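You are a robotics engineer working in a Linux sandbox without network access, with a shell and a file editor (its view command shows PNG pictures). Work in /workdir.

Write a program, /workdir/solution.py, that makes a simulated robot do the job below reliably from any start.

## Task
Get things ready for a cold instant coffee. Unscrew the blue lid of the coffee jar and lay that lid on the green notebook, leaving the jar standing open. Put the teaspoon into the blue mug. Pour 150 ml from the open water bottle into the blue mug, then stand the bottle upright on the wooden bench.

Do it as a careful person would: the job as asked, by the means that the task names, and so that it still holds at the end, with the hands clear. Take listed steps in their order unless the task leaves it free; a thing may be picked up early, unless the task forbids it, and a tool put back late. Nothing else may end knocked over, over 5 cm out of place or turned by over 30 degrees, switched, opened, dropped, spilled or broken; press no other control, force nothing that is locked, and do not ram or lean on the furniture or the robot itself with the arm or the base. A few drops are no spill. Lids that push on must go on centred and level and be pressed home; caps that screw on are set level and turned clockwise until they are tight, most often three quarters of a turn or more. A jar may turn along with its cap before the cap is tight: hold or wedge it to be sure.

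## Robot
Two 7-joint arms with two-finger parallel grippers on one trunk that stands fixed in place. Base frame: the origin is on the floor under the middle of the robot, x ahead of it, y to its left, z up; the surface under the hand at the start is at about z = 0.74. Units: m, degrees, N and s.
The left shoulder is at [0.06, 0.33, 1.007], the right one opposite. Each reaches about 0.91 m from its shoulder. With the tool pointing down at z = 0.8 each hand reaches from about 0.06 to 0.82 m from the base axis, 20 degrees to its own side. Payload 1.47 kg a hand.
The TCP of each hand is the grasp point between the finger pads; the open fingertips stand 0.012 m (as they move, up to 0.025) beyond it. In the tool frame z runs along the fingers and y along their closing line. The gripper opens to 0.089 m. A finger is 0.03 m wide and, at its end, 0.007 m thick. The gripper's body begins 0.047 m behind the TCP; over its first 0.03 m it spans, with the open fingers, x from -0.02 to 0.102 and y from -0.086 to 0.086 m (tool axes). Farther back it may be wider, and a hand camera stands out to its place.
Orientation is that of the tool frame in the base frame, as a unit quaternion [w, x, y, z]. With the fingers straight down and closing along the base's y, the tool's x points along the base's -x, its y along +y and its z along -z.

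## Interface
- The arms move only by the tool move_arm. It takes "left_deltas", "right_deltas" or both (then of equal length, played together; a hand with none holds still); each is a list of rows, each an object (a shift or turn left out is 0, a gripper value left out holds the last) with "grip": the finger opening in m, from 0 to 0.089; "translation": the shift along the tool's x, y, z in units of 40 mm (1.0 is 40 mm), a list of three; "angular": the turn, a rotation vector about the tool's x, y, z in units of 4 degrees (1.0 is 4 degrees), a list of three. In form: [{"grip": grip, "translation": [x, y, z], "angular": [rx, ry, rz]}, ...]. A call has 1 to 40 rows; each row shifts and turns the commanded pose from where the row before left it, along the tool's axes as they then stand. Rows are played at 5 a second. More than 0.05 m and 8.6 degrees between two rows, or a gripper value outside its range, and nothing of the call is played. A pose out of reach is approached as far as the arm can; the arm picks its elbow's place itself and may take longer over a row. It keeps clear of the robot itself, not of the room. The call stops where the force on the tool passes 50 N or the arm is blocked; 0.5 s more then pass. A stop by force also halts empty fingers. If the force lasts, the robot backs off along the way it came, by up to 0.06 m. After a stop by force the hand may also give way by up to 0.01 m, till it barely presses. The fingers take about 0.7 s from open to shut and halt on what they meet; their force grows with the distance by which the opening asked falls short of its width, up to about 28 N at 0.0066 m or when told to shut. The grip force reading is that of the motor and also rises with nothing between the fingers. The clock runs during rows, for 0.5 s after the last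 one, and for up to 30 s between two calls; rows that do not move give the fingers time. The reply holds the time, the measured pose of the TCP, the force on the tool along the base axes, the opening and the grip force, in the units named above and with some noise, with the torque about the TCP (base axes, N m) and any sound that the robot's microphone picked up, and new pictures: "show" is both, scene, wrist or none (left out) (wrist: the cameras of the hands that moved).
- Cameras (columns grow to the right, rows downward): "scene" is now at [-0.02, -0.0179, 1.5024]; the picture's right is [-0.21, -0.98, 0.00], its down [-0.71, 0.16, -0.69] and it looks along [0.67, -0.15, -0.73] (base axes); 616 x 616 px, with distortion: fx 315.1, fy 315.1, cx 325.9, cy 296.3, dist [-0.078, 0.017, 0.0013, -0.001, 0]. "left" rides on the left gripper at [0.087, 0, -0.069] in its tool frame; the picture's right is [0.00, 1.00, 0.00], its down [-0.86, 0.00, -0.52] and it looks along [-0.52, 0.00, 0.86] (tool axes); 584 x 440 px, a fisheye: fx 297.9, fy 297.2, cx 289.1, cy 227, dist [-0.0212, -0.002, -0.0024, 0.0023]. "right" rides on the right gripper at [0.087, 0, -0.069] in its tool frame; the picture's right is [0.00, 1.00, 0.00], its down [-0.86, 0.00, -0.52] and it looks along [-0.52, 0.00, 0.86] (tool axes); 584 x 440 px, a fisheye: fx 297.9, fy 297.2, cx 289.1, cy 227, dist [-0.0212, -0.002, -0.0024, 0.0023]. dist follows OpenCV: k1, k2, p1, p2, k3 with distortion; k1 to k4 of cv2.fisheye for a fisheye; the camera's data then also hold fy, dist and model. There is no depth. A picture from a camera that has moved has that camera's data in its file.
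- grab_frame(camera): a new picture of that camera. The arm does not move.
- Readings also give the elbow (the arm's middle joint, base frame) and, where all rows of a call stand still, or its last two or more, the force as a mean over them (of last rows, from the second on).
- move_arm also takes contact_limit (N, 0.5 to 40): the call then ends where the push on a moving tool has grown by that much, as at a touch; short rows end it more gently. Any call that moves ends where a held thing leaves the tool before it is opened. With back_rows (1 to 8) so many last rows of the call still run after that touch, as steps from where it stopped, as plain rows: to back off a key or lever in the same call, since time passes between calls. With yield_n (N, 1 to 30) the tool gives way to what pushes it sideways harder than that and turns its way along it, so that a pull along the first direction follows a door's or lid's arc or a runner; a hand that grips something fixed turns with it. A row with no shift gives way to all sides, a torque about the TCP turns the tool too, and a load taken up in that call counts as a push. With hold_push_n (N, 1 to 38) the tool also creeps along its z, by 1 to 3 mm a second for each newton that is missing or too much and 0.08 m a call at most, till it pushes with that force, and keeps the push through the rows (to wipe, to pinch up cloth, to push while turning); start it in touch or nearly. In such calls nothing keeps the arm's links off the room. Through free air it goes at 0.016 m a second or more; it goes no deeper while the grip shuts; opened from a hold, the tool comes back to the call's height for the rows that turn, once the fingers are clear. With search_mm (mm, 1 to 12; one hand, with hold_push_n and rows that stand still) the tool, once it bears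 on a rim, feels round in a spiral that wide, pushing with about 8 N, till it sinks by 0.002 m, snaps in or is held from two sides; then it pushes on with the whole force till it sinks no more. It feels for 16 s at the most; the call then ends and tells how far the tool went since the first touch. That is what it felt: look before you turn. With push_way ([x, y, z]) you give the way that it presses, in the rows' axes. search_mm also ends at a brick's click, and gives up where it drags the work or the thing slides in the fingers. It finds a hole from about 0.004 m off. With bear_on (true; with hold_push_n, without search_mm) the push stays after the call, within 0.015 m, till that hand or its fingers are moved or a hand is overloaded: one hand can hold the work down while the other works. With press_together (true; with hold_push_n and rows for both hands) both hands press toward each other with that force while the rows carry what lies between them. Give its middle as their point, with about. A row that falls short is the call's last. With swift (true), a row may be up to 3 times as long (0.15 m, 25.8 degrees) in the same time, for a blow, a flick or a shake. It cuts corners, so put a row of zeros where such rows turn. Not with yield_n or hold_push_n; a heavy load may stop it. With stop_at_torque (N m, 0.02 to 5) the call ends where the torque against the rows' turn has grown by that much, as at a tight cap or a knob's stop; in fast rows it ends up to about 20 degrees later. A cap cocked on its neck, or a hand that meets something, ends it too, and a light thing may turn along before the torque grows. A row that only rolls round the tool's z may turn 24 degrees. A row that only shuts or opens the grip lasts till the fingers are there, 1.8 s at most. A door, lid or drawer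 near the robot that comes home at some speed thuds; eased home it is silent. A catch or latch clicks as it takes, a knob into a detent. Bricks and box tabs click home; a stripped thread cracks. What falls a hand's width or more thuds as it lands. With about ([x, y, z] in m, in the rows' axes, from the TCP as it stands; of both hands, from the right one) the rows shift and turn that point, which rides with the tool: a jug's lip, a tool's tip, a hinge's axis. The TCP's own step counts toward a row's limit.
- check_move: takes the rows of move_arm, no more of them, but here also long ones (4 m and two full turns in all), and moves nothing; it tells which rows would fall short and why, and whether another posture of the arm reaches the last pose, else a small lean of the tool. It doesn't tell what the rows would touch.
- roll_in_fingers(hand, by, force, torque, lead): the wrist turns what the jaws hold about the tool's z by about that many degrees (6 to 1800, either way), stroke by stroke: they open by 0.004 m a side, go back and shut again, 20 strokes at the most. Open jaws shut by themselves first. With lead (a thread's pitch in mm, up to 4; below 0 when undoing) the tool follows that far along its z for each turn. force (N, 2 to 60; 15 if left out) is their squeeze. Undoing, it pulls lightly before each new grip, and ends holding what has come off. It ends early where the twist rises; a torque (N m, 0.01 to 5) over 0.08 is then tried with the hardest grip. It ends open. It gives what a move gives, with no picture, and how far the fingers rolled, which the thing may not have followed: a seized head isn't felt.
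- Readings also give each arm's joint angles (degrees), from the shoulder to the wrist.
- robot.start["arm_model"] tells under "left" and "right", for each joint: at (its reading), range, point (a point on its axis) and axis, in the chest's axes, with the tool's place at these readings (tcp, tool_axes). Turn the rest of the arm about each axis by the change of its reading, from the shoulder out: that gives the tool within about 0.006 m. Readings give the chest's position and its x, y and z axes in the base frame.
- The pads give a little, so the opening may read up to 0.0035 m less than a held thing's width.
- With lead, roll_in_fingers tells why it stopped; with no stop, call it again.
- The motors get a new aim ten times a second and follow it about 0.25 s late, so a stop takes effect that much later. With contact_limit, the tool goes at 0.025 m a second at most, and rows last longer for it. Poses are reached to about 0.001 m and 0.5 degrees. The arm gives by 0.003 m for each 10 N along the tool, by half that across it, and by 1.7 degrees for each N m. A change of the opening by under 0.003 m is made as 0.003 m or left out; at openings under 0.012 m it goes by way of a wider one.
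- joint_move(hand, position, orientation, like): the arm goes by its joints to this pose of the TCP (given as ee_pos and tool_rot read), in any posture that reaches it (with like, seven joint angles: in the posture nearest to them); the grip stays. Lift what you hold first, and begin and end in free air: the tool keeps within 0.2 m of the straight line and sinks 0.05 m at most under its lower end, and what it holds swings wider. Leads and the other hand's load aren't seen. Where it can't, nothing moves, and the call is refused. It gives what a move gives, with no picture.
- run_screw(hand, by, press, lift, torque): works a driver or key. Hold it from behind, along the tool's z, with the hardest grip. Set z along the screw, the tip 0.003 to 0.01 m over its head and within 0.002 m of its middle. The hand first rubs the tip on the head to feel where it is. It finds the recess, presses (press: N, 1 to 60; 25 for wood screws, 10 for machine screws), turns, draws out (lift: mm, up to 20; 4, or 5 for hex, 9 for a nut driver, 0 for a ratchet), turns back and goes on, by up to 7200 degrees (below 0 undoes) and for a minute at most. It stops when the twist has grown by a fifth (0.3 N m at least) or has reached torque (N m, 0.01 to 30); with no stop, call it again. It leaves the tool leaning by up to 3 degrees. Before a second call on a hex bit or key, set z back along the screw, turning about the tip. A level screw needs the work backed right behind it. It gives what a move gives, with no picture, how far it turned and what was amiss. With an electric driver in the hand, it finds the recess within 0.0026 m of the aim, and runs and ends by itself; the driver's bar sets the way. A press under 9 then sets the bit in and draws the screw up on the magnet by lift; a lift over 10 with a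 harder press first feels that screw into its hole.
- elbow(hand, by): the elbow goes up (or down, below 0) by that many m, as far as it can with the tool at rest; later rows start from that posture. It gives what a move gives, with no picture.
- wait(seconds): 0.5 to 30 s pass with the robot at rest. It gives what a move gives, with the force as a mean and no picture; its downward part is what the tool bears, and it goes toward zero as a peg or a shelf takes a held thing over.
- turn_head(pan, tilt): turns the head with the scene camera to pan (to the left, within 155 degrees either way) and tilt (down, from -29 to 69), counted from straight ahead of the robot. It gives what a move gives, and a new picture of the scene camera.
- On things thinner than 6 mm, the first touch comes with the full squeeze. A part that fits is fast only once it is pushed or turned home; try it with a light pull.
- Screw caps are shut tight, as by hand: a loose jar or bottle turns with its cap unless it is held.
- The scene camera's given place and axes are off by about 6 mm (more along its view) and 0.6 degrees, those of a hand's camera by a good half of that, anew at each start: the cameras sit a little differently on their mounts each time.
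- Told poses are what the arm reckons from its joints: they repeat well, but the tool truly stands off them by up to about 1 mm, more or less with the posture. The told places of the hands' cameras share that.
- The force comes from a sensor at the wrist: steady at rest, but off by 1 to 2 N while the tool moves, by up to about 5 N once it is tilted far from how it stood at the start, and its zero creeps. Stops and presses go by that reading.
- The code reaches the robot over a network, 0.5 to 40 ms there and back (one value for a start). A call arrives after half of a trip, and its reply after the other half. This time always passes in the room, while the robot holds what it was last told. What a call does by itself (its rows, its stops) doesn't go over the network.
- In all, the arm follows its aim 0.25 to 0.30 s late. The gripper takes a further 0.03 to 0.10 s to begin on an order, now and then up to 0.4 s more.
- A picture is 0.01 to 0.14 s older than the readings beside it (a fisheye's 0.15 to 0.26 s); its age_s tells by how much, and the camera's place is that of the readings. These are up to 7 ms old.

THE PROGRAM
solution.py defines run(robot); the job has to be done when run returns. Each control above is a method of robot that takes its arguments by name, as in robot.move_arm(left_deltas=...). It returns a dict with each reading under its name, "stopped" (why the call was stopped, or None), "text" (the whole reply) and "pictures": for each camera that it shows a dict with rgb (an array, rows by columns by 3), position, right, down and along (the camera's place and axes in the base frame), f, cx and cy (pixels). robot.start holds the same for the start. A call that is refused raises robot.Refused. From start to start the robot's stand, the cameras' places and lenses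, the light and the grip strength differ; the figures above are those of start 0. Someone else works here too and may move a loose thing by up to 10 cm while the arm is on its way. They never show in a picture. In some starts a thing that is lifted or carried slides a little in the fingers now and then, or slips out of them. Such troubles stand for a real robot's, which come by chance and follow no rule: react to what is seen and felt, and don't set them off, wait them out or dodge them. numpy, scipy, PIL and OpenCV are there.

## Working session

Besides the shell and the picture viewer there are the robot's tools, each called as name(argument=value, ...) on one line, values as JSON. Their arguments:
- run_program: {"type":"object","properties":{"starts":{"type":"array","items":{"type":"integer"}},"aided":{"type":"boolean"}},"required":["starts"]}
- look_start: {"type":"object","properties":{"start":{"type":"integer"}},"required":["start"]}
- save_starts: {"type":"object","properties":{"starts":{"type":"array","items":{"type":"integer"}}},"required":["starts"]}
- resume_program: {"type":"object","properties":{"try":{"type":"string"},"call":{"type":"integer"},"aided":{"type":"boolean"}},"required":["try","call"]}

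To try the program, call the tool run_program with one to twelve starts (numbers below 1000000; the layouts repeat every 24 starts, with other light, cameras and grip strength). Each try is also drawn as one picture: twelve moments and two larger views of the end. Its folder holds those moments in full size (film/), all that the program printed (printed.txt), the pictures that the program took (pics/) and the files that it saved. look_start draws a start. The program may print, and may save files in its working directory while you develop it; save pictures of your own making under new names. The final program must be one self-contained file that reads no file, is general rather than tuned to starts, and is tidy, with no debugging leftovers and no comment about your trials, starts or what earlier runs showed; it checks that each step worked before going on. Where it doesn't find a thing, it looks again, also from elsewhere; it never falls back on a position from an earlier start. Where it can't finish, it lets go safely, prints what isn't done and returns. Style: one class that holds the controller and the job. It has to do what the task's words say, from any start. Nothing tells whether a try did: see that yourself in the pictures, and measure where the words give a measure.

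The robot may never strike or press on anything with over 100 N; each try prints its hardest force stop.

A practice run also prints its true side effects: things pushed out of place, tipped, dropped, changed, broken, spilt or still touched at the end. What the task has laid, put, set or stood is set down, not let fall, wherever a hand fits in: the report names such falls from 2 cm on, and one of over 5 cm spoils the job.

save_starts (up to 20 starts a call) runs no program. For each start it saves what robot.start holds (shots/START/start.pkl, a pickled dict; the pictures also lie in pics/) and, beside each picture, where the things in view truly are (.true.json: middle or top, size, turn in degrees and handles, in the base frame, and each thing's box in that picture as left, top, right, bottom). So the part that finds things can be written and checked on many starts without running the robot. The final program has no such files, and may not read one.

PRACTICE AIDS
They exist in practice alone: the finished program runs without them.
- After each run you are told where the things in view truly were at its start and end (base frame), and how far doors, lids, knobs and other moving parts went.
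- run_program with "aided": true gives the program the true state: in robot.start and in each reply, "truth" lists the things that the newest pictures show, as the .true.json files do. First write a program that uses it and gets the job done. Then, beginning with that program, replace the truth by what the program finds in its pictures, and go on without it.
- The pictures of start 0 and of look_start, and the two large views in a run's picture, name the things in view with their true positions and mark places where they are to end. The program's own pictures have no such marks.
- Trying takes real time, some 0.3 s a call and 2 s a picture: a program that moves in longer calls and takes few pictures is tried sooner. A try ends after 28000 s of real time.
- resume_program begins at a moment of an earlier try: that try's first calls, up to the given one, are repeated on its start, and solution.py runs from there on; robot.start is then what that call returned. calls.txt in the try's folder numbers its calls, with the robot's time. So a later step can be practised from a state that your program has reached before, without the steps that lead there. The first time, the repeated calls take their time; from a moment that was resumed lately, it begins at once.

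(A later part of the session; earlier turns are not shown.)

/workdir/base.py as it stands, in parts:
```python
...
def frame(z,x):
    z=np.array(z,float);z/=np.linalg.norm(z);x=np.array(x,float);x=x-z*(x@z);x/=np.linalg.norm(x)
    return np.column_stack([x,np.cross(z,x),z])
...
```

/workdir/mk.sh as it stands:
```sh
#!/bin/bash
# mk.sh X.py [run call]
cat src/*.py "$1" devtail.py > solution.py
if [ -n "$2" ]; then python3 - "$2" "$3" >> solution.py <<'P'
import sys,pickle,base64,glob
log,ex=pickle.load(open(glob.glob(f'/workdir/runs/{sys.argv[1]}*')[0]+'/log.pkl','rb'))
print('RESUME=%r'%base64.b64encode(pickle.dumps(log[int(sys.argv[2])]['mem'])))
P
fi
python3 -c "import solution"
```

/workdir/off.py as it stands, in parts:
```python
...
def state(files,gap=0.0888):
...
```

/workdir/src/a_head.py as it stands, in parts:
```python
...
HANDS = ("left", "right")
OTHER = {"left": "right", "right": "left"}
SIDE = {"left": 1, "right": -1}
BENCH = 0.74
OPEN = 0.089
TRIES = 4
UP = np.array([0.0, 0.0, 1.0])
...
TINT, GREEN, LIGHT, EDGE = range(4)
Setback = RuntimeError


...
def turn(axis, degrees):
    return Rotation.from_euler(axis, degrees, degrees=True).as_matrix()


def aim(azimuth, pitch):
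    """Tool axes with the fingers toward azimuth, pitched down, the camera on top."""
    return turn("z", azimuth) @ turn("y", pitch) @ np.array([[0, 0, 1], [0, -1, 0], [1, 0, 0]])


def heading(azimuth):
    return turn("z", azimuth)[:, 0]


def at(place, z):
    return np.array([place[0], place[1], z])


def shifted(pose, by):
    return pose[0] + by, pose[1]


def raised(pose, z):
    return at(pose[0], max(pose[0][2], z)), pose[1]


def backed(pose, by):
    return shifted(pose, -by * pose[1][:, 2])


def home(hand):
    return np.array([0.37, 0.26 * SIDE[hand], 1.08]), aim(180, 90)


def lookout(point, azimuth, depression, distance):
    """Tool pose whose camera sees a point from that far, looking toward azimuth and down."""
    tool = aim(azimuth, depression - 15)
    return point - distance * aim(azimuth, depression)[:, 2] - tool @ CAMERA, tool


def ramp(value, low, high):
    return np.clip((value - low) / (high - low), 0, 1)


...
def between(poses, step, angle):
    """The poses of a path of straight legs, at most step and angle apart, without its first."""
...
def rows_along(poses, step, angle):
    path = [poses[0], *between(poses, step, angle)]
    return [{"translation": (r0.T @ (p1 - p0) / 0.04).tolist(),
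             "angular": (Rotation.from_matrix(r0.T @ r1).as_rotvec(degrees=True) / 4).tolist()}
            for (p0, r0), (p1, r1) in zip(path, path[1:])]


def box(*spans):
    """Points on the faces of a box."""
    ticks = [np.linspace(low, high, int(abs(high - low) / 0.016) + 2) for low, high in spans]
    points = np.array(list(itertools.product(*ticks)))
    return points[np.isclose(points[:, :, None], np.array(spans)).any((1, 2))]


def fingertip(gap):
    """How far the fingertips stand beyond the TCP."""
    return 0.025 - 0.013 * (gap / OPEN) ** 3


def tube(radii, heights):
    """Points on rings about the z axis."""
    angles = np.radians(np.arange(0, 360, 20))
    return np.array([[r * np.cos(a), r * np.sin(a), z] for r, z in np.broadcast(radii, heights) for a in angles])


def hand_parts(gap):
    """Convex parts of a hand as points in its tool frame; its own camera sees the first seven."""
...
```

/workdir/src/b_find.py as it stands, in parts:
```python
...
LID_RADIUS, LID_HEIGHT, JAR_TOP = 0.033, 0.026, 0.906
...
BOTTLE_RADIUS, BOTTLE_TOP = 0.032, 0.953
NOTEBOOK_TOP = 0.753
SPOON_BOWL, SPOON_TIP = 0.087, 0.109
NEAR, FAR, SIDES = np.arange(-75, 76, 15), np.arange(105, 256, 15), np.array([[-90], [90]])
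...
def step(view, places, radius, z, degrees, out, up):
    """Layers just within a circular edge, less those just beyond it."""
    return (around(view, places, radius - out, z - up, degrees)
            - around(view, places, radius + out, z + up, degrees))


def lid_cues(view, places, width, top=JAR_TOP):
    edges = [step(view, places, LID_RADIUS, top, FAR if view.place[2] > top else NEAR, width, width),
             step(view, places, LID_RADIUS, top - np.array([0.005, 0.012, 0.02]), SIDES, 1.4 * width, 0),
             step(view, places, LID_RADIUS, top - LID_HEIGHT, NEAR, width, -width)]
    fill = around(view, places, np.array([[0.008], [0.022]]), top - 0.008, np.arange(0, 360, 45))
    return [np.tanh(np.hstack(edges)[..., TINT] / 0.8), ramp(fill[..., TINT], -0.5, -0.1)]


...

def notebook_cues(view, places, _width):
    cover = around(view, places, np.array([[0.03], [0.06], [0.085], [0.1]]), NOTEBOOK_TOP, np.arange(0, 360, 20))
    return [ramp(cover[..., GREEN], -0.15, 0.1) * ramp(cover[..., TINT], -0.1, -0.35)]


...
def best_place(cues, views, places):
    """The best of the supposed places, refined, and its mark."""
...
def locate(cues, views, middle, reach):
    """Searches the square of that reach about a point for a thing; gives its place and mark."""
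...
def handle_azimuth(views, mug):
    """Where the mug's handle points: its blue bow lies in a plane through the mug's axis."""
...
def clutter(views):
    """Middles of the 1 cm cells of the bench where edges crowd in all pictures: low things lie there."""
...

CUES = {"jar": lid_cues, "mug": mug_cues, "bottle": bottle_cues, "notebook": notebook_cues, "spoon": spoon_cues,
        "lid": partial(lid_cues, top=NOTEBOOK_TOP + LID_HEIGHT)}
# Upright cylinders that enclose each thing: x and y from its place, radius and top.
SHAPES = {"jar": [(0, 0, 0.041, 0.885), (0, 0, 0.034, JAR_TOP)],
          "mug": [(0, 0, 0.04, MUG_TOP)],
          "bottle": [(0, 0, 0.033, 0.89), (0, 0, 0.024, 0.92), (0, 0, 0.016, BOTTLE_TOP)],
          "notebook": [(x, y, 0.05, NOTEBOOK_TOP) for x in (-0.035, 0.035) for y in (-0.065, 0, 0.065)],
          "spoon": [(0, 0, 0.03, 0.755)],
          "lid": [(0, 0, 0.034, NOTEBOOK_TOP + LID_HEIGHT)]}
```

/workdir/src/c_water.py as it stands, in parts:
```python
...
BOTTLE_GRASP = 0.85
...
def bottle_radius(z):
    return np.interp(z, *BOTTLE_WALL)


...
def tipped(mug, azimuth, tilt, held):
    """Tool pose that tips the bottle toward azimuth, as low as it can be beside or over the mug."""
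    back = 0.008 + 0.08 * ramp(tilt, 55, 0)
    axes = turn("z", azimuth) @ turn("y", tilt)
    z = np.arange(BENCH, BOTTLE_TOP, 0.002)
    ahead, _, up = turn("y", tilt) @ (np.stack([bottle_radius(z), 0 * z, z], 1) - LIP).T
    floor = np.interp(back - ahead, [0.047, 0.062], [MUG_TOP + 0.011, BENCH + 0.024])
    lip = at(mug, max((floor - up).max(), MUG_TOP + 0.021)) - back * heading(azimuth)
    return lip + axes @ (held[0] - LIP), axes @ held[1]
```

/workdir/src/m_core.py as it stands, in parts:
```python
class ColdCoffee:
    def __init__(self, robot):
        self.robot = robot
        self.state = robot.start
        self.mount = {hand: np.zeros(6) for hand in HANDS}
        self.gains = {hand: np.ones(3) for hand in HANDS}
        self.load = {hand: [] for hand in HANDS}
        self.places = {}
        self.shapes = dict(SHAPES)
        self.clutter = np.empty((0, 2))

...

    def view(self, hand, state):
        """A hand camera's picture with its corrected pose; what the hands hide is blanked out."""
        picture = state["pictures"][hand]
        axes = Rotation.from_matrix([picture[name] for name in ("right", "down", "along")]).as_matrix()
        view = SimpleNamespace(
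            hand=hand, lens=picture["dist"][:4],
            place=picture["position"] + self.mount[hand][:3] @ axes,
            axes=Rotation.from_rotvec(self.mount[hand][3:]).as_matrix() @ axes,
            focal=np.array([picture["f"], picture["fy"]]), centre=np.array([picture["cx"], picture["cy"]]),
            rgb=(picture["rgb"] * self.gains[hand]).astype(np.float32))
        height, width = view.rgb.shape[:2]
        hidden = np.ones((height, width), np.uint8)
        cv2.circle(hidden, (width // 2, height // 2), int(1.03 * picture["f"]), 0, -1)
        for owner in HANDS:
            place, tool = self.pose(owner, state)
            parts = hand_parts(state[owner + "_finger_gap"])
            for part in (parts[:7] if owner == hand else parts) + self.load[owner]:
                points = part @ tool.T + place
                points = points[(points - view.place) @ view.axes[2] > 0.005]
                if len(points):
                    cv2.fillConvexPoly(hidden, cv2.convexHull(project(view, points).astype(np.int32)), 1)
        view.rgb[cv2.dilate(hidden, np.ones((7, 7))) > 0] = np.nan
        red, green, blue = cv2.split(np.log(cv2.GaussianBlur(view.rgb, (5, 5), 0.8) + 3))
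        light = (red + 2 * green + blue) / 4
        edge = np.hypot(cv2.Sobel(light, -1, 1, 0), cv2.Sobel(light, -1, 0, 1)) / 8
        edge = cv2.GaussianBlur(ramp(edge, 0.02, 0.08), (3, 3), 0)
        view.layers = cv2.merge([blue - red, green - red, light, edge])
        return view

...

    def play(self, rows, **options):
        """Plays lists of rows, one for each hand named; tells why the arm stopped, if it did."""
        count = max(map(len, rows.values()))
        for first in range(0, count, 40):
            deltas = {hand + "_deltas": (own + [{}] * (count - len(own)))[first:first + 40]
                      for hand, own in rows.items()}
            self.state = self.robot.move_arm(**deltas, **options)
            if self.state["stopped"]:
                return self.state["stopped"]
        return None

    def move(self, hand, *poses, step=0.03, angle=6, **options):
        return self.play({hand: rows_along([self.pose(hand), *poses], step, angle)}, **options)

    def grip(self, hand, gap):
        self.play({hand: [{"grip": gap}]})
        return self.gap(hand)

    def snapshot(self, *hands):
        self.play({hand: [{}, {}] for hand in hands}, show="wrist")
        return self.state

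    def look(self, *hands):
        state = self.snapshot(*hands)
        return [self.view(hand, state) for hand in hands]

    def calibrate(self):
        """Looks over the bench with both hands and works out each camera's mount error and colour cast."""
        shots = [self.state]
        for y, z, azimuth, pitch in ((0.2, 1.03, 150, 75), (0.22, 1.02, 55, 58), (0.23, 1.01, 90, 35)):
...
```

View /workdir/v/a.png

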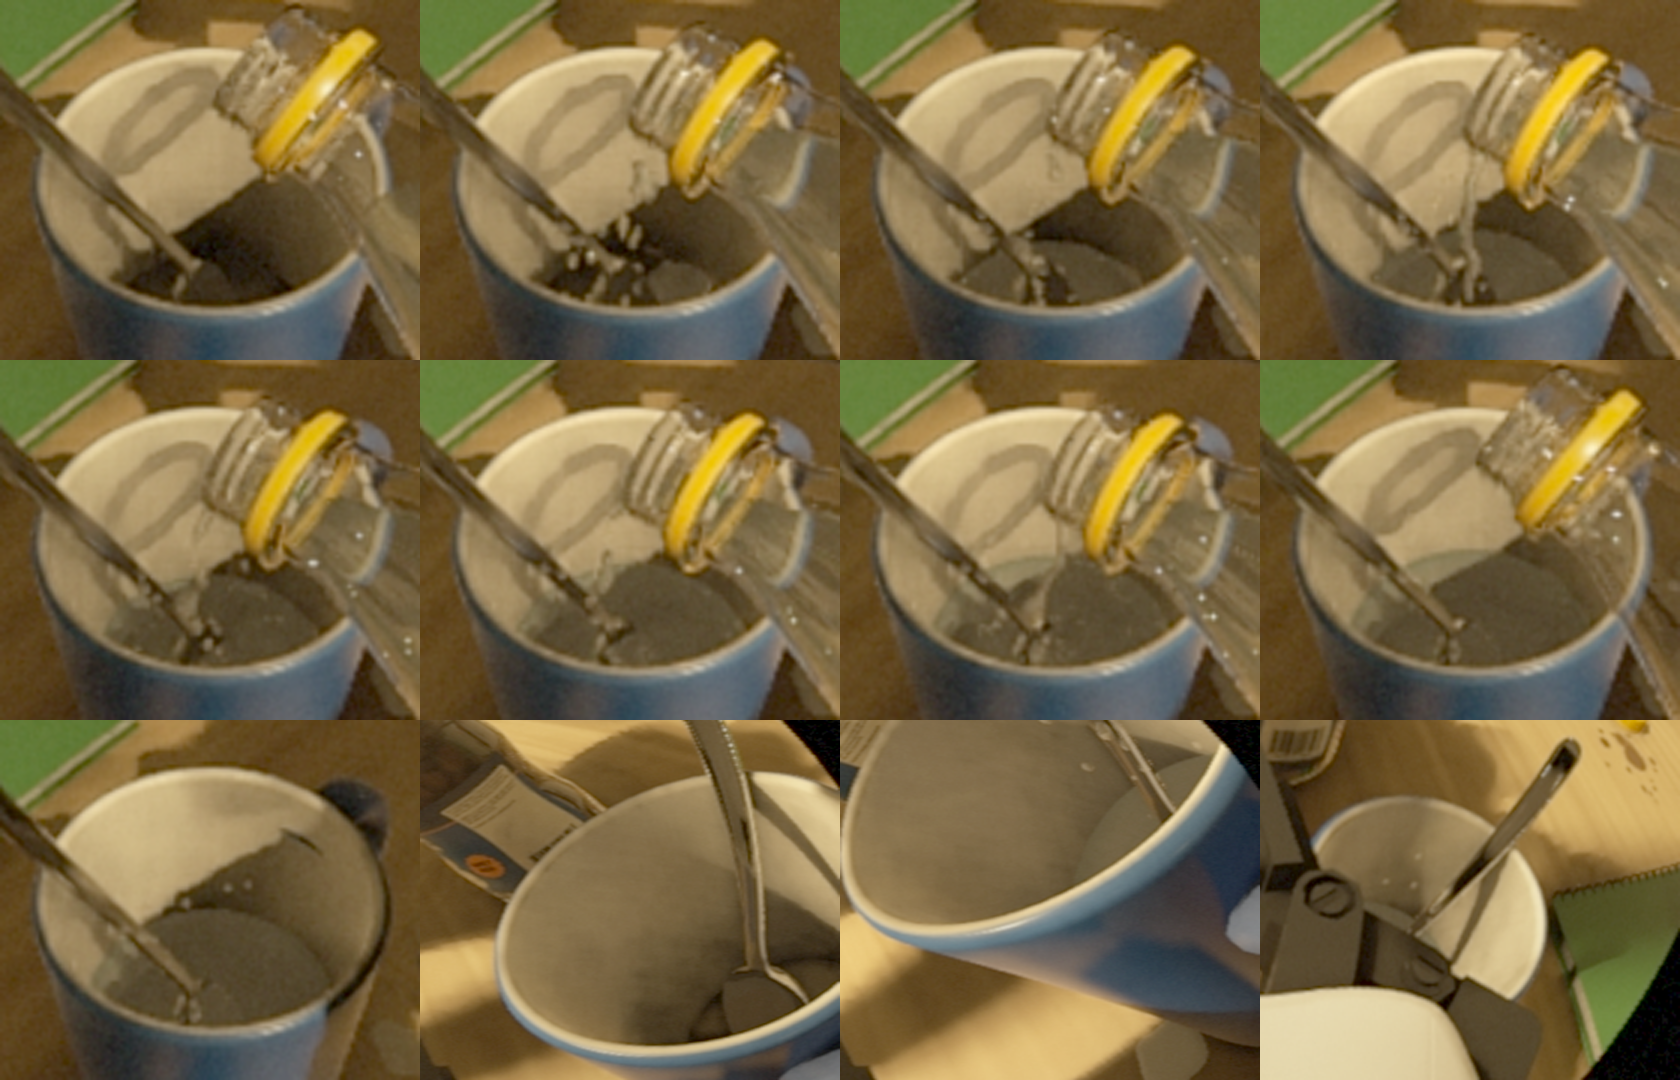

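```bash
cd /workdir && python3 - <<'E'
p='src/a_head.py';s=open(p).read()
s=s.replace('Setback = RuntimeError\n','').replace('TRIES = 4','TRIES = 6\nABOVE_ALL = 0.965')
s=s.replace('''def at(place, z):''','''def bearing(way):
    return np.degrees(np.arctan2(way[1], way[0]))


def at(place, z):''')
s=s.replace("tool = aim(azimuth, depression - 15)","tool = aim(azimuth, depression - 25)")
open(p,'w').write(s)

p='src/b_find.py';s=open(p).read()
s=s.replace("SPOON_BOWL, SPOON_TIP = 0.087, 0.109","SPOON_BOWL, SPOON_TIP = 0.066, 0.088")
s=s.replace('''"spoon": spoon_cues,
        "lid": partial(lid_cues, top=NOTEBOOK_TOP + LID_HEIGHT)}''','''"spoon": spoon_cues}''')
s=s.replace('''def notebook_cues(''','''def loose_lid_cues(view, places, width):
    """A loose lid's place is its middle and the height of its top in decimetres."""
    return lid_cues(view, places, width, places[0, 2])


def notebook_cues(''') if False else s
s=s.replace('''          "spoon": [(0, 0, 0.03, 0.755)],
          "lid": [(0, 0, 0.034, NOTEBOOK_TOP + LID_HEIGHT)]}''','''          "spoon": [(0, 0, 0.03, 0.755)],
          "lid": [(0, 0, 0.034, NOTEBOOK_TOP + LID_HEIGHT)]}''')
open(p,'w').write(s)

p='src/c_water.py';s=open(p).read()
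s=s.replace("back = 0.008 + 0.08 * ramp(tilt, 55, 0)","back = 0.008 + 0.08 * ramp(tilt, 66, 20)")
open(p,'w').write(s)

p='src/m_core.py';s=open(p).read()
s=s.replace('''        self.load = {hand: [] for hand in HANDS}
        self.places = {}
        self.shapes = dict(SHAPES)
''','''        self.load = {}
        self.places = {}
        self.cues = dict(CUES)
        self.shapes = dict(SHAPES)
        self.lid_top = JAR_TOP
        self.stem = None
''')
s=s.replace('''    def view(self''','''    def load_parts(self, hand):
        return self.load[hand].parts if hand in self.load else []

    def view(self''')
s=s.replace("+ self.load[owner]:","+ self.load_parts(owner):")
a=s.index('    def play(');b=s.index('    def move(')
s=s[:a]+'''    def play(self, rows, **options):
        """Plays lists of rows, one for each hand named; tells whether the arm was stopped."""
        count = max(map(len, rows.values()))
        for first in range(0, count, 40):
            deltas = {hand + "_deltas": (own + [{}] * (count - len(own)))[first:first + 40]
                      for hand, own in rows.items()}
            self.state = self.robot.move_arm(**deltas, **options)
            stopped = self.state["stopped"] or ""
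            for hand, load in self.load.items():
                if self.gap(hand) < load.gap - 0.005 or "left the tool" in stopped and hand in rows:
                    self.lose(hand)
            if stopped:
                return True
        return False

    def take(self, hand, name, parts):
        """Notes that a hand now holds a thing, whose convex parts are given in the tool frame."""
        self.load[hand] = SimpleNamespace(name=name, parts=parts, gap=self.gap(hand), rest=self.pose(hand),
                                          place=self.places.pop(name))

    def lose(self, hand):
        """Takes the hand away from where a thing has slipped out of it."""
        load = self.load.pop(hand)
        self.places[load.name] = np.concatenate([self.pose(hand)[0][:2], load.place[2:]])
        self.grip(hand, min(load.gap + 0.026, OPEN))
        self.move(hand, backed(self.pose(hand), 0.1), contact_limit=8)
        raise RuntimeError(f"the {load.name} has slipped out of the fingers", load.name)

'''+s[b:]
open(p,'w').write(s)
E
cat > src/n_plan.py <<'E'

    # ------------------------------------------------------------ planned moves

    def outline(self, hand, poses, loaded=True):
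        parts = np.vstack(hand_parts(self.gap(hand)) + self.load_parts(hand) * loaded)
        return np.vstack([parts @ tool.T + place for place, tool in poses])

    def clearance(self, hand, path, without=()):
        """Least distance of a hand and its load on a path from the bench, the things and the other hand."""
        points = self.outline(hand, [path[0], *between(path, 0.015, 6)], "load" not in without)
        other = cKDTree(self.outline(OTHER[hand], [self.pose(OTHER[hand])]))
        gaps = [other.query(points, distance_upper_bound=0.05)[0].min() - 0.01]
        points = points[points[:, 2] < 1.0]
        if "bench" not in without:
            gaps.append(points[:, 2].min(initial=1) - BENCH)
        beside = cKDTree(self.clutter).query(points[:, :2], distance_upper_bound=0.05)[0] - 0.005
        gaps.append(max(np.maximum(beside, points[:, 2] - 0.776).min(initial=1), 0.001))
        for name in self.places.keys() - without:
            for x, y, radius, top in self.shapes[name]:
                beside = np.linalg.norm(points[:, :2] - self.places[name][:2] - [x, y], axis=1) - radius
                gaps.append(np.maximum(beside, points[:, 2] - top).min(initial=1))
        return min(gaps)

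    def roomiest(self, hand, paths, enough, without=()):
        """The paths that touch nothing: those with enough room in their order, then the tighter ones."""
        tight = []
        for path in paths:
            room = self.clearance(hand, path, without)
            if room >= enough:
                yield path
            elif room > 0:
                tight.append((round(room, 3), path))
        yield from (path for _, path in sorted(tight, key=lambda pair: -pair[0]))

    def reaches(self, hand, path):
        rows = rows_along([self.pose(hand), *path], 0.2, 30)
        return "fall short" not in self.robot.check_move(**{hand + "_deltas": rows[:40]})["text"]

    def routes(self, hand, goal):
        """Ways to a pose: straight, over the top or by way of home; a load rather goes round a thing than over it."""
        here = self.pose(hand)
        yield [here, goal]
        if hand in self.load:
            middle = (here[0] + goal[0])[:2] / 2
            hub = min((self.places[name] for name in ("jar", "mug")), key=lambda place: np.linalg.norm(place - middle))
            first, last, z = bearing(here[0][:2] - hub), bearing(goal[0][:2] - hub), max(here[0][2], goal[0][2])
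            for radius, turns in itertools.product((0.1, 0.14, 0.17), (-360, 360)):
                arc = np.linspace(first, first + (last - first) % turns, 7)[1:-1]
                yield [here, raised(here, z), *((at(hub, z) + radius * heading(a), goal[1]) for a in arc), goal]
        for z in (1.02, 1.1):
            yield [here, raised(here, z), raised(goal, z), goal]
        if hand not in self.load:
            yield [here, raised(here, 1.05), home(hand), raised(goal, 1.05), goal]

    def travel(self, hand, route):
        """Follows a route: briskly above the things, slowly and feeling for contact among them."""
        poses = list(between([self.pose(hand), *route], 0.03, 6))
        for low, leg in itertools.groupby(poses, lambda pose: self.outline(hand, [pose])[:, 2].min() < ABOVE_ALL):
            here = self.pose(hand)
            if self.move(hand, *leg, step=0.031, angle=6.5, **({"contact_limit": 12} if low else {})):
                place, tool = self.pose(hand)
                self.move(hand, (place + 0.02 * UP, tool), contact_limit=12)
                raise RuntimeError(f"the {hand} arm has met something")

    def enter(self, hand, paths, without=()):
        """Takes a hand to the start of the best of these paths that the arm can follow; gives that path."""
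        for _ in range(2):
            for path in self.roomiest(hand, paths, 0.009, without):
                ends = [self.clearance(hand, [pose]) for pose in (self.pose(hand), path[0])]
                routes = self.routes(hand, path[0])
                if ends[0] <= 0:
                    routes = ([route[0], *route[1:]] for route in routes)
                for route in itertools.islice(self.roomiest(hand, routes, min(0.022, *ends) - 0.002), 4):
                    if self.reaches(hand, route[1:] + path[1:]):
                        self.travel(hand, route[1:])
                        return path
            self.state = self.robot.elbow(hand=hand, by=0.3)
        raise RuntimeError(f"the {hand} hand has no clear way")

    def park(self, hand):
        self.enter(hand, [[home(hand)]])
        self.state = self.robot.elbow(hand=hand, by=0.3)

    def lower(self, hand, by, force):
        """Lowers a hand gently until it or its load touches; tells whether it did."""
        return self.move(hand, shifted(self.pose(hand), -by * UP), step=0.0015, contact_limit=force)

    def release(self, hand, by):
        """Opens the fingers a little and draws them back."""
        self.grip(hand, min(self.load.pop(hand).gap + by, OPEN))
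        self.move(hand, backed(self.pose(hand), 0.1), contact_limit=8)

    # ------------------------------------------------------------ finding and approaching

    def watch(self, hand, place, swing=0):
        """Takes a hand to where its camera has a good view of a place."""
        self.enter(hand, [[lookout(at(place, 0.82), SIDE[hand] * (swing + change - 90), 55, distance)]
                          for distance in (0.35, 0.42) for change in (0, -20, 20, -40, 40)])

    def recognise(self, name, views, middle, reach):
        """Notes where the pictures show a thing; tells whether they show it clearly."""
        if name == "lid":
            finds = {top: locate(partial(lid_cues, top=top), views, middle, reach)
                     for top in (BENCH + LID_HEIGHT, NOTEBOOK_TOP + LID_HEIGHT, JAR_TOP + 0.004)}
            self.lid_top = max(finds, key=lambda top: finds[top][1])
            self.cues[name] = partial(lid_cues, top=self.lid_top)
        place, mark = locate(self.cues[name], views, middle, reach)
        print("recognise", name, place, round(mark, 2))
        if mark < 0.52:
            return False
        self.places[name] = place
        if name == "mug":
            self.handle = handle_azimuth(views, place)
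            self.shape_mug()
        return True

    def shape_mug(self):
        parts = [(self.handle, out, 0.009, 0.826) for out in (0.048, 0.058, 0.069)]
        if self.stem is not None:
            parts += [(self.stem, out, 0.012, 0.875) for out in (0.04, 0.055)]
        self.shapes["mug"] = SHAPES["mug"] + [(*(out * heading(a)[:2]), radius, top) for a, out, radius, top in parts]

    def find(self, name):
        """Looks for a thing with the free hands, about where it was and then from other sides and farther afield."""
        place = self.places.get(name, np.array([0.4, 0, 0]))
        hands = [hand for hand in HANDS if hand not in self.load]
        for swings, reach in (((-25, 25), 0.15), ((-55, 0, 45), 0.25), ((-70, -10, 55), 0.7)):
            views = []
            for swing in swings:
                for hand in hands:
                    self.watch(hand, place, swing)
                views += self.look(*hands)
            if self.recognise(name, views, place, reach):
                for hand in hands:
                    self.park(hand)
                return
        raise RuntimeError(f"the {name} is not to be seen")

    def stays(self, name, views):
        """Whether the pictures still show a thing where it is thought to be."""
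        place = self.places[name]
        mark = best_place(self.cues[name], views, place[None])[1]
        found, best = locate(self.cues[name], views, place, 0.045)
        print("stays", name, round(mark, 2), round(best, 2), np.round((found - place) * 1000))
        play = 0.035 if name == "notebook" else 0.009
        return best > 0.42 and (mark > best - 0.08 or np.linalg.norm((found - place)[:2]) < play)

    def approach(self, hand, name, path, step, watchers):
        """Follows a path toward a thing in short steps, looking after each; backs off if it has moved."""
        done = []
        for pose in [path[0], *between(path, step, 30)]:
            if done and self.move(hand, pose, contact_limit=8) or not self.stays(name, self.look(*watchers)):
                self.move(hand, *done[::-1], path[0], contact_limit=8)
                raise RuntimeError(f"the {name} is not where it was", name)
            done.append(pose)

    def grasp(self, hand, name, width, clear):
        """Shuts the fingers on a thing of that width; else opens them and goes back to the clear pose."""
        gap = self.gap(hand)
        if abs(self.grip(hand, 0) - width) > 0.005:
            self.grip(hand, gap)
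            self.move(hand, clear, contact_limit=8)
            raise RuntimeError(f"the {name} is not in the fingers", name)
E
cat > src/p_jar.py <<'E'

    # ------------------------------------------------------------ the jar

    def take_lid(self):
        self.take("right", "lid", [tube(LID_RADIUS + 0.002, np.array([-0.004, 0.01, 0.026]))])

    def unscrew_lid(self):
        """Holds the jar by its waist with the left hand and turns the lid off with the right one."""
        jar = self.places["jar"]
        self.places.pop("lid", None)
        self.enter("right", [[(at(jar, 1.06), aim(azimuth, 90))] for azimuth in (170, -170, 150)])
        self.play({"left": [{"grip": OPEN}], "right": [{"grip": 0.08}]})
        holds = [backed((at(jar, 0.812), aim(azimuth, 2)), 0.006) for azimuth in (-100, -110, -95, -120, -130, -140)]
        path = self.enter("left", [[backed(hold, 0.11), hold] for hold in holds], {"jar"})
        self.approach("left", "jar", path, 0.028, HANDS)
        self.grasp("left", "jar", 0.077, path[0])
        try:
            jar = self.places["jar"] = self.places["lid"] = locate(lid_cues, self.look(*HANDS), jar, 0.01)[0]
            tool = aim(bearing(path[0][1][:, 2]) - 90, 90)
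            self.move("right", (at(jar, 0.96), tool), step=0.01)
            self.move("right", (at(jar, JAR_TOP - 0.003), tool), contact_limit=6)
            self.grasp("right", "lid", 2 * LID_RADIUS, (at(jar, 1.0), tool))
            for _ in range(3):
                self.state = self.robot.roll_in_fingers(hand="right", by=-900, force=30, lead=-3, torque=2.0)
                print(self.state["text"][-90:])
                if "come off" in self.state["text"]:
                    break
            else:
                self.grip("right", 0.08)
                self.move("right", (at(jar, 1.0), tool), contact_limit=8)
                raise RuntimeError("the lid does not come off", "lid")
            self.grasp("right", "lid", 2 * LID_RADIUS, (at(jar, 1.0), tool))
            self.take_lid()
            if self.move("right", raised(self.pose("right"), 0.96), contact_limit=8):
                self.release("right", 0.015)
                raise RuntimeError("the lid still hangs on its thread", "jar")
            self.lid_top = None
        finally:
            self.grip("left", OPEN)
            self.move("left", path[0], contact_limit=8)
        self.park("left")

    def pick_lid(self):
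        """Takes a lid that lies loose from above."""
        lid = self.places["lid"]
        self.grip("right", OPEN)
        path = self.enter("right", [[(at(lid, self.lid_top + up), aim(azimuth, 90)) for up in (0.12, 0.002)]
                                    for azimuth in (180, 150, -150, 120, -120, 90)], {"lid", "notebook", "bench"})
        self.approach("right", "lid", path, 0.04, ["right"])
        self.grasp("right", "lid", 2 * LID_RADIUS, path[0])
        self.take_lid()
        self.move("right", path[0], contact_limit=8)

    def open_jar(self):
        """Takes the lid off the jar and lays it on the middle of the notebook."""
        if "right" not in self.load:
            if self.lid_top >= JAR_TOP:
                self.unscrew_lid()
            else:
                self.pick_lid()
        for _ in range(2):
            notebook = self.places["notebook"]
            path = self.enter("right", [[(at(notebook, z), aim(azimuth, 90)) for z in (0.93, 0.8)]
                                        for azimuth in (180, 150, -150, 120, 90)])
            self.recognise("notebook", self.look("right"), notebook, 0.04)
        self.places["notebook"] = notebook
        self.approach("right", "notebook", path, 0.045, ["right"])
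        self.lower("right", 0.04, 4)
        print("lid down", self.pose("right")[0])
        self.places["lid"] = notebook
        self.release("right", 0.017)
        self.move("right", path[0])
        views = self.look("right")
        self.lid_top = NOTEBOOK_TOP + LID_HEIGHT
        self.cues["lid"] = partial(lid_cues, top=self.lid_top)
        if not self.stays("lid", views):
            raise RuntimeError("the lid does not lie where it was put", "lid")
        if not self.stays("notebook", views):
            raise RuntimeError("the lid does not lie on the notebook", "notebook")
        self.park("right")
E
cat > src/q_spoon.py <<'E'

    # ------------------------------------------------------------ the spoon

    def holding_spoon(self, hand, tip, azimuth, pitch):
        """Tool pose that has the spoon's tip at a point, the spoon pointing toward azimuth and down by pitch."""
        own_tip, own_axes = self.load[hand].frame
        tool = aim(azimuth, pitch) @ own_axes.T
        return tip - tool @ own_tip, tool

    def pick_spoon(self):
        """Pinches the spoon's handle with the hand on its side and raises it until it hangs upright."""
        spoon = self.places["spoon"]
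        hand = "left" if heading(spoon[2])[1] < 0 else "right"
        self.grip(hand, 0.034)
        tools = [aim(spoon[2], pitch) for pitch in (45, 55, 65)]
        pinches = [(at(spoon, BENCH + 0.008) - tool @ [-0.015, 0, fingertip(0.034)], tool) for tool in tools]
        path = self.enter(hand, [[shifted(pinch, 0.11 * UP), pinch] for pinch in pinches], {"spoon", "bench"})
        self.approach(hand, "spoon", path, 0.04, [hand])
        self.lower(hand, 0.014, 3)
        self.move(hand, shifted(self.pose(hand), 0.001 * UP))
        self.grasp(hand, "spoon", 0.008, path[0])
        place, tool = self.pose(hand)
        tip, axes = (at(spoon, 0.752) + SPOON_TIP * heading(spoon[2]) - place) @ tool, tool.T @ aim(spoon[2], -1)
        self.take(hand, "spoon", [tip + box((-0.008, 0.002), (-0.015, 0.015), (-0.045, 0)) @ axes.T,
                                  tip + box((-0.008, 0.002), (-0.005, 0.005), (-0.14, -0.045)) @ axes.T])
        self.load[hand].frame = tip, axes
        self.move(hand, shifted((place, tool), 0.008 * UP))
        paths = []
        for back, azimuth in itertools.product((0, 0.05), (-150, 180, -120, 150, spoon[2])):
            swing = (azimuth - spoon[2] + 180) % 360 - 180
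            paths.append([self.pose(hand)])
            for part in (0.25, 0.5, 0.75, 1):
                way, pitch = spoon[2] + part * swing, 88 * part
                tip = at(spoon, 0.76) + SPOON_TIP * np.cos(np.radians(pitch)) * heading(way) - part * back * heading(spoon[2])
                paths[-1].append(self.holding_spoon(hand, tip, way, pitch))
        self.move(hand, *self.enter(hand, paths, {"bench"})[1:], step=0.008, angle=5)
        return hand

    def put_spoon(self):
        """Lowers the spoon into the mug, leans it toward the far rim and lets it go."""
        hand = next(iter(self.load), None) or self.pick_spoon()
        mug = self.places["mug"]
        self.watch(OTHER[hand], mug, 10)
        steps = ((0, 0.875, 88), (0, 0.8, 88), (0.018, 0.775, 66))
        paths = {azimuth: [self.holding_spoon(hand, at(mug, z) + out * heading(azimuth), azimuth, pitch)
                           for out, z, pitch in steps] for azimuth in (-160, 180, -140, 160, -120)}
        path = self.enter(hand, list(paths.values()), {"load", "mug"})
        self.approach(hand, "mug", path[:2], 0.026, HANDS)
        touched = self.move(hand, path[2], step=0.004, angle=3, contact_limit=3) or self.lower(hand, 0.04, 2)
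        place, tool = self.pose(hand)
        print("spoon down", touched, place + tool @ self.load[hand].frame[0])
        if not self.stays("mug", self.look(*HANDS)):
            self.move(hand, path[1], path[0], contact_limit=8)
            raise RuntimeError("the mug is not where it was", "mug")
        self.release(hand, 0.012)
        self.stem = next(azimuth for azimuth in paths if paths[azimuth] is path) + 180
        self.shape_mug()
        self.look(*HANDS)
        for each in (hand, OTHER[hand]):
            self.park(each)
E
cat > src/r_pour.py <<'E'

    # ------------------------------------------------------------ the water

    def weigh(self):
        """What the right hand bears, in grams."""
        self.state = self.robot.wait(seconds=1.5)
        return -self.state["right_mean force"][2] / 0.00981

    def pick_bottle(self):
        """Takes the bottle from the side with the right hand and lifts it a little."""
        bottle = self.places["bottle"]
        self.watch("left", bottle, -20)
        self.grip("right", OPEN)
        holds = [(at(bottle, BOTTLE_GRASP), aim(azimuth, 4)) for azimuth in (90, 105, 75, 120, 60, 45, 30)]
        path = self.enter("right", [[backed(hold, 0.11), hold] for hold in holds], {"bottle"})
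        self.approach("right", "bottle", path, 0.028, HANDS)
        tare = self.weigh()
        self.grasp("right", "bottle", 2 * BOTTLE_RADIUS, path[0])
        z = np.arange(BENCH, BOTTLE_TOP + 0.001, 0.0106)
        points = (tube(bottle_radius(z), z) - BOTTLE_GRASP * UP) @ aim(90, 4)
        self.take("right", "bottle", np.split(points, [13 * 18, 18 * 18]))
        self.load["right"].frame = BOTTLE_GRASP * UP, aim(90, 4)
        self.move("right", shifted(path[1], 0.024 * UP), step=0.005)
        print("weight", self.weigh() - tare)
        self.look("right")

    def bring_bottle(self):
        mug = self.places["mug"]
        self.grip("left", 0.02)
        self.enter("left", [[lookout(at(mug, 0.825), azimuth, 53, 0.28)] for azimuth in (-55, -40, -70, -25)])
        if not self.stays("mug", self.look("left")):
            raise RuntimeError("the mug is not where it was", "mug")
        held = self.load["right"].frame
        ways = {azimuth: [tipped(mug, azimuth, tilt, held) for tilt in range(0, 96, 5)] for azimuth in (20, 30, 10, 40, 0, 50)}
        path = self.enter("right", list(ways.values()))
        self.azimuth = next(azimuth for azimuth in ways if ways[azimuth] is path)
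        print("pour azimuth", self.azimuth, self.state["right_joint angles"])
        self.tilt = 0
        if not self.stays("mug", self.look(*HANDS)[:1]):
            raise RuntimeError("the mug is not where it was", "mug")

    def tip_to(self, tilt, angle, **options):
        tilts = np.linspace(self.tilt, tilt, int(abs(tilt - self.tilt) / angle) + 2)
        poses = [tipped(self.places["mug"], self.azimuth, each, self.load["right"].frame) for each in tilts]
        self.tilt = tilt
        return self.play({"right": rows_along(poses, 0.03, 6)}, **options)

    def put_back(self, hand):
        """Sets what a hand holds down where it was taken from."""
        load = self.load[hand]
        place, tool = shifted(load.rest, 0.024 * UP)
        self.enter(hand, [[(place, turn("z", swing) @ tool)] for swing in (0, 15, -15, 30, -30)], {"jar"} if load.name == "lid" else ())
        self.lower(hand, 0.045, 4)
        self.places[load.name] = load.place
        self.release(hand, 0.026)
E
cat > src/s_job.py <<'E'

    # ------------------------------------------------------------ the job

    def attempt(self, step):
        """Does a step; after a setback, looks anew for the things that it names and takes the step up again."""
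        for left in reversed(range(TRIES)):
            try:
                return step()
            except RuntimeError as setback:
                if not left:
                    raise
                reason, *names = setback.args
                print(f"Trying again: {reason}.")
                for name in names:
                    self.find(name)

    def survey(self):
        views = self.calibrate()
        unseen = [name for name in CUES
                  if not self.recognise(name, [view for view in views if view.hand == "left" or name != "spoon"],
                                        np.array([0.5, 0, 0]), 0.7)]
        for hand in HANDS:
            self.park(hand)
        for name in unseen:
            self.find(name)
        cells = clutter(views)
        self.clutter = cells[cKDTree([place[:2] for place in self.places.values()]).query(cells)[0] > 0.1]
E
cat > x5.py <<'E'

class Dev(ColdCoffee):
    def go(s):
        if not s.places:
            s.survey();print('survey done',s.robot.n)
            s.attempt(s.put_spoon);print('spoon done',s.robot.n)
        def get():
            if 'right' not in s.load: s.pick_bottle();print('bottle held',s.robot.n)
            s.bring_bottle()
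        s.attempt(get);print('brought',s.robot.n)
        print(s.tip_to(45,2));s.look(*HANDS)
        print(s.tip_to(60,2));s.look(*HANDS);print('w',s.weigh())
        for t in (79,82,84,85.5):
            s.tip_to(t-4,1.5);s.tip_to(t,0.4);s.state=s.robot.wait(seconds=5)
            s.tip_to(60,2);s.look(*HANDS);print(t,'w',s.weigh(),s.robot.n)
        s.tip_to(45,2);s.look(*HANDS)
        s.tip_to(0,2);s.look(*HANDS)
        s.put_back('right');s.stays('bottle',s.look('right'))
        s.park('left');s.park('right')
E
sed -i 's/^            here = self.pose(hand)\n            if self.move(hand, \*leg//' src/n_plan.py; ./mk.sh x5.py
```

```text
(no output)
```

```bash
cd /workdir; ls; wc -l src/*; cat mk.sh; cat devtail.py; cat x5.py
```

```text
base.py
cal1.py
cal2.py
cam.py
col.py
devtail.py
e1.py
e2.py
e3.py
e4.py
e5.py
e6.py
e7.py
k1.py
k2.py
k3.py
mk.sh
mont.py
off.py
pics
runs
shots
solution.py
src
start0
t1.py
t10.py
t2.py
t3.py
t4.py
t5.py
t6.py
t7.py
t8.py
t9.py
tab.py
v
vv.py
x1.py
x2.py
x3.py
x4.py
x5.py
x6.py
  199 src/a_head.py
  154 src/b_find.py
   32 src/c_water.py
  114 src/m_core.py
  163 src/n_plan.py
   80 src/p_jar.py
   60 src/q_spoon.py
   55 src/r_pour.py
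   27 src/s_job.py
  884 total
#!/bin/bash
# mk.sh X.py [run call]
cat src/*.py "$1" devtail.py > solution.py
if [ -n "$2" ]; then python3 - "$2" "$3" >> solution.py <<'P'
import sys,pickle,base64,glob
log,ex=pickle.load(open(glob.glob(f'/workdir/runs/{sys.argv[1]}*')[0]+'/log.pkl','rb'))
print('RESUME=%r'%base64.b64encode(pickle.dumps(log[int(sys.argv[2])]['mem'])))
P
fi
python3 -c "import solution"


# ---- development recorder
import pickle as _pk,copy as _cp,base64 as _b64
np.set_printoptions(precision=4,suppress=True,linewidth=170,legacy='1.25')
class _Rec:
    def __init__(s,r): s.r=r;s.start=r.start;s.Refused=r.Refused;s.log=[];s.n=0;s.c=None;s.keep('start',{},r.start)
    def keep(s,name,k,st):
        d={a:b for a,b in st.items() if a not in('pictures','arm_model')}
        d['pictures']={h:{a:b for a,b in p.items() if a!='rgb'} for h,p in st.get('pictures',{}).items()}
        d['call']=name;d['n']=s.n;d['opts']={a:(b if 'deltas' not in a else len(b)) for a,b in k.items()};s.log.append(d)
    def mem(s): s.log[-1]['mem']=_cp.deepcopy({a:b for a,b in vars(s.c).items() if a not in('robot','state','extra')})
    def __getattr__(s,name):
        def f(**k):
            s.mem();st=getattr(s.r,name)(**k);s.n+=1;s.keep(name,k,st);return st
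        return f
    def save(s,**extra): s.mem();_pk.dump((s.log,extra),open('log.pkl','wb'))
def run(robot):
    r=_Rec(robot);c=Dev(r);r.c=c
    if 'RESUME' in globals(): vars(c).update(_pk.loads(_b64.b64decode(RESUME)))
    try: c.go()
    finally: r.save(mount=c.mount,gains=c.gains,extra=getattr(c,'extra',None))

class Dev(ColdCoffee):
    def go(s):
        if not s.places:
            s.survey();print('survey done',s.robot.n)
            s.attempt(s.put_spoon);print('spoon done',s.robot.n)
        def get():
            if 'right' not in s.load: s.pick_bottle();print('bottle held',s.robot.n)
            s.bring_bottle()
        s.attempt(get);print('brought',s.robot.n)
        print(s.tip_to(45,2));s.look(*HANDS)
        print(s.tip_to(60,2));s.look(*HANDS);print('w',s.weigh())
        for t in (79,82,84,85.5):
            s.tip_to(t-4,1.5);s.tip_to(t,0.4);s.state=s.robot.wait(seconds=5)
            s.tip_to(60,2);s.look(*HANDS);print(t,'w',s.weigh(),s.robot.n)
        s.tip_to(45,2);s.look(*HANDS)
        s.tip_to(0,2);s.look(*HANDS)
        s.put_back('right');s.stays('bottle',s.look('right'))
        s.park('left');s.park('right')
```

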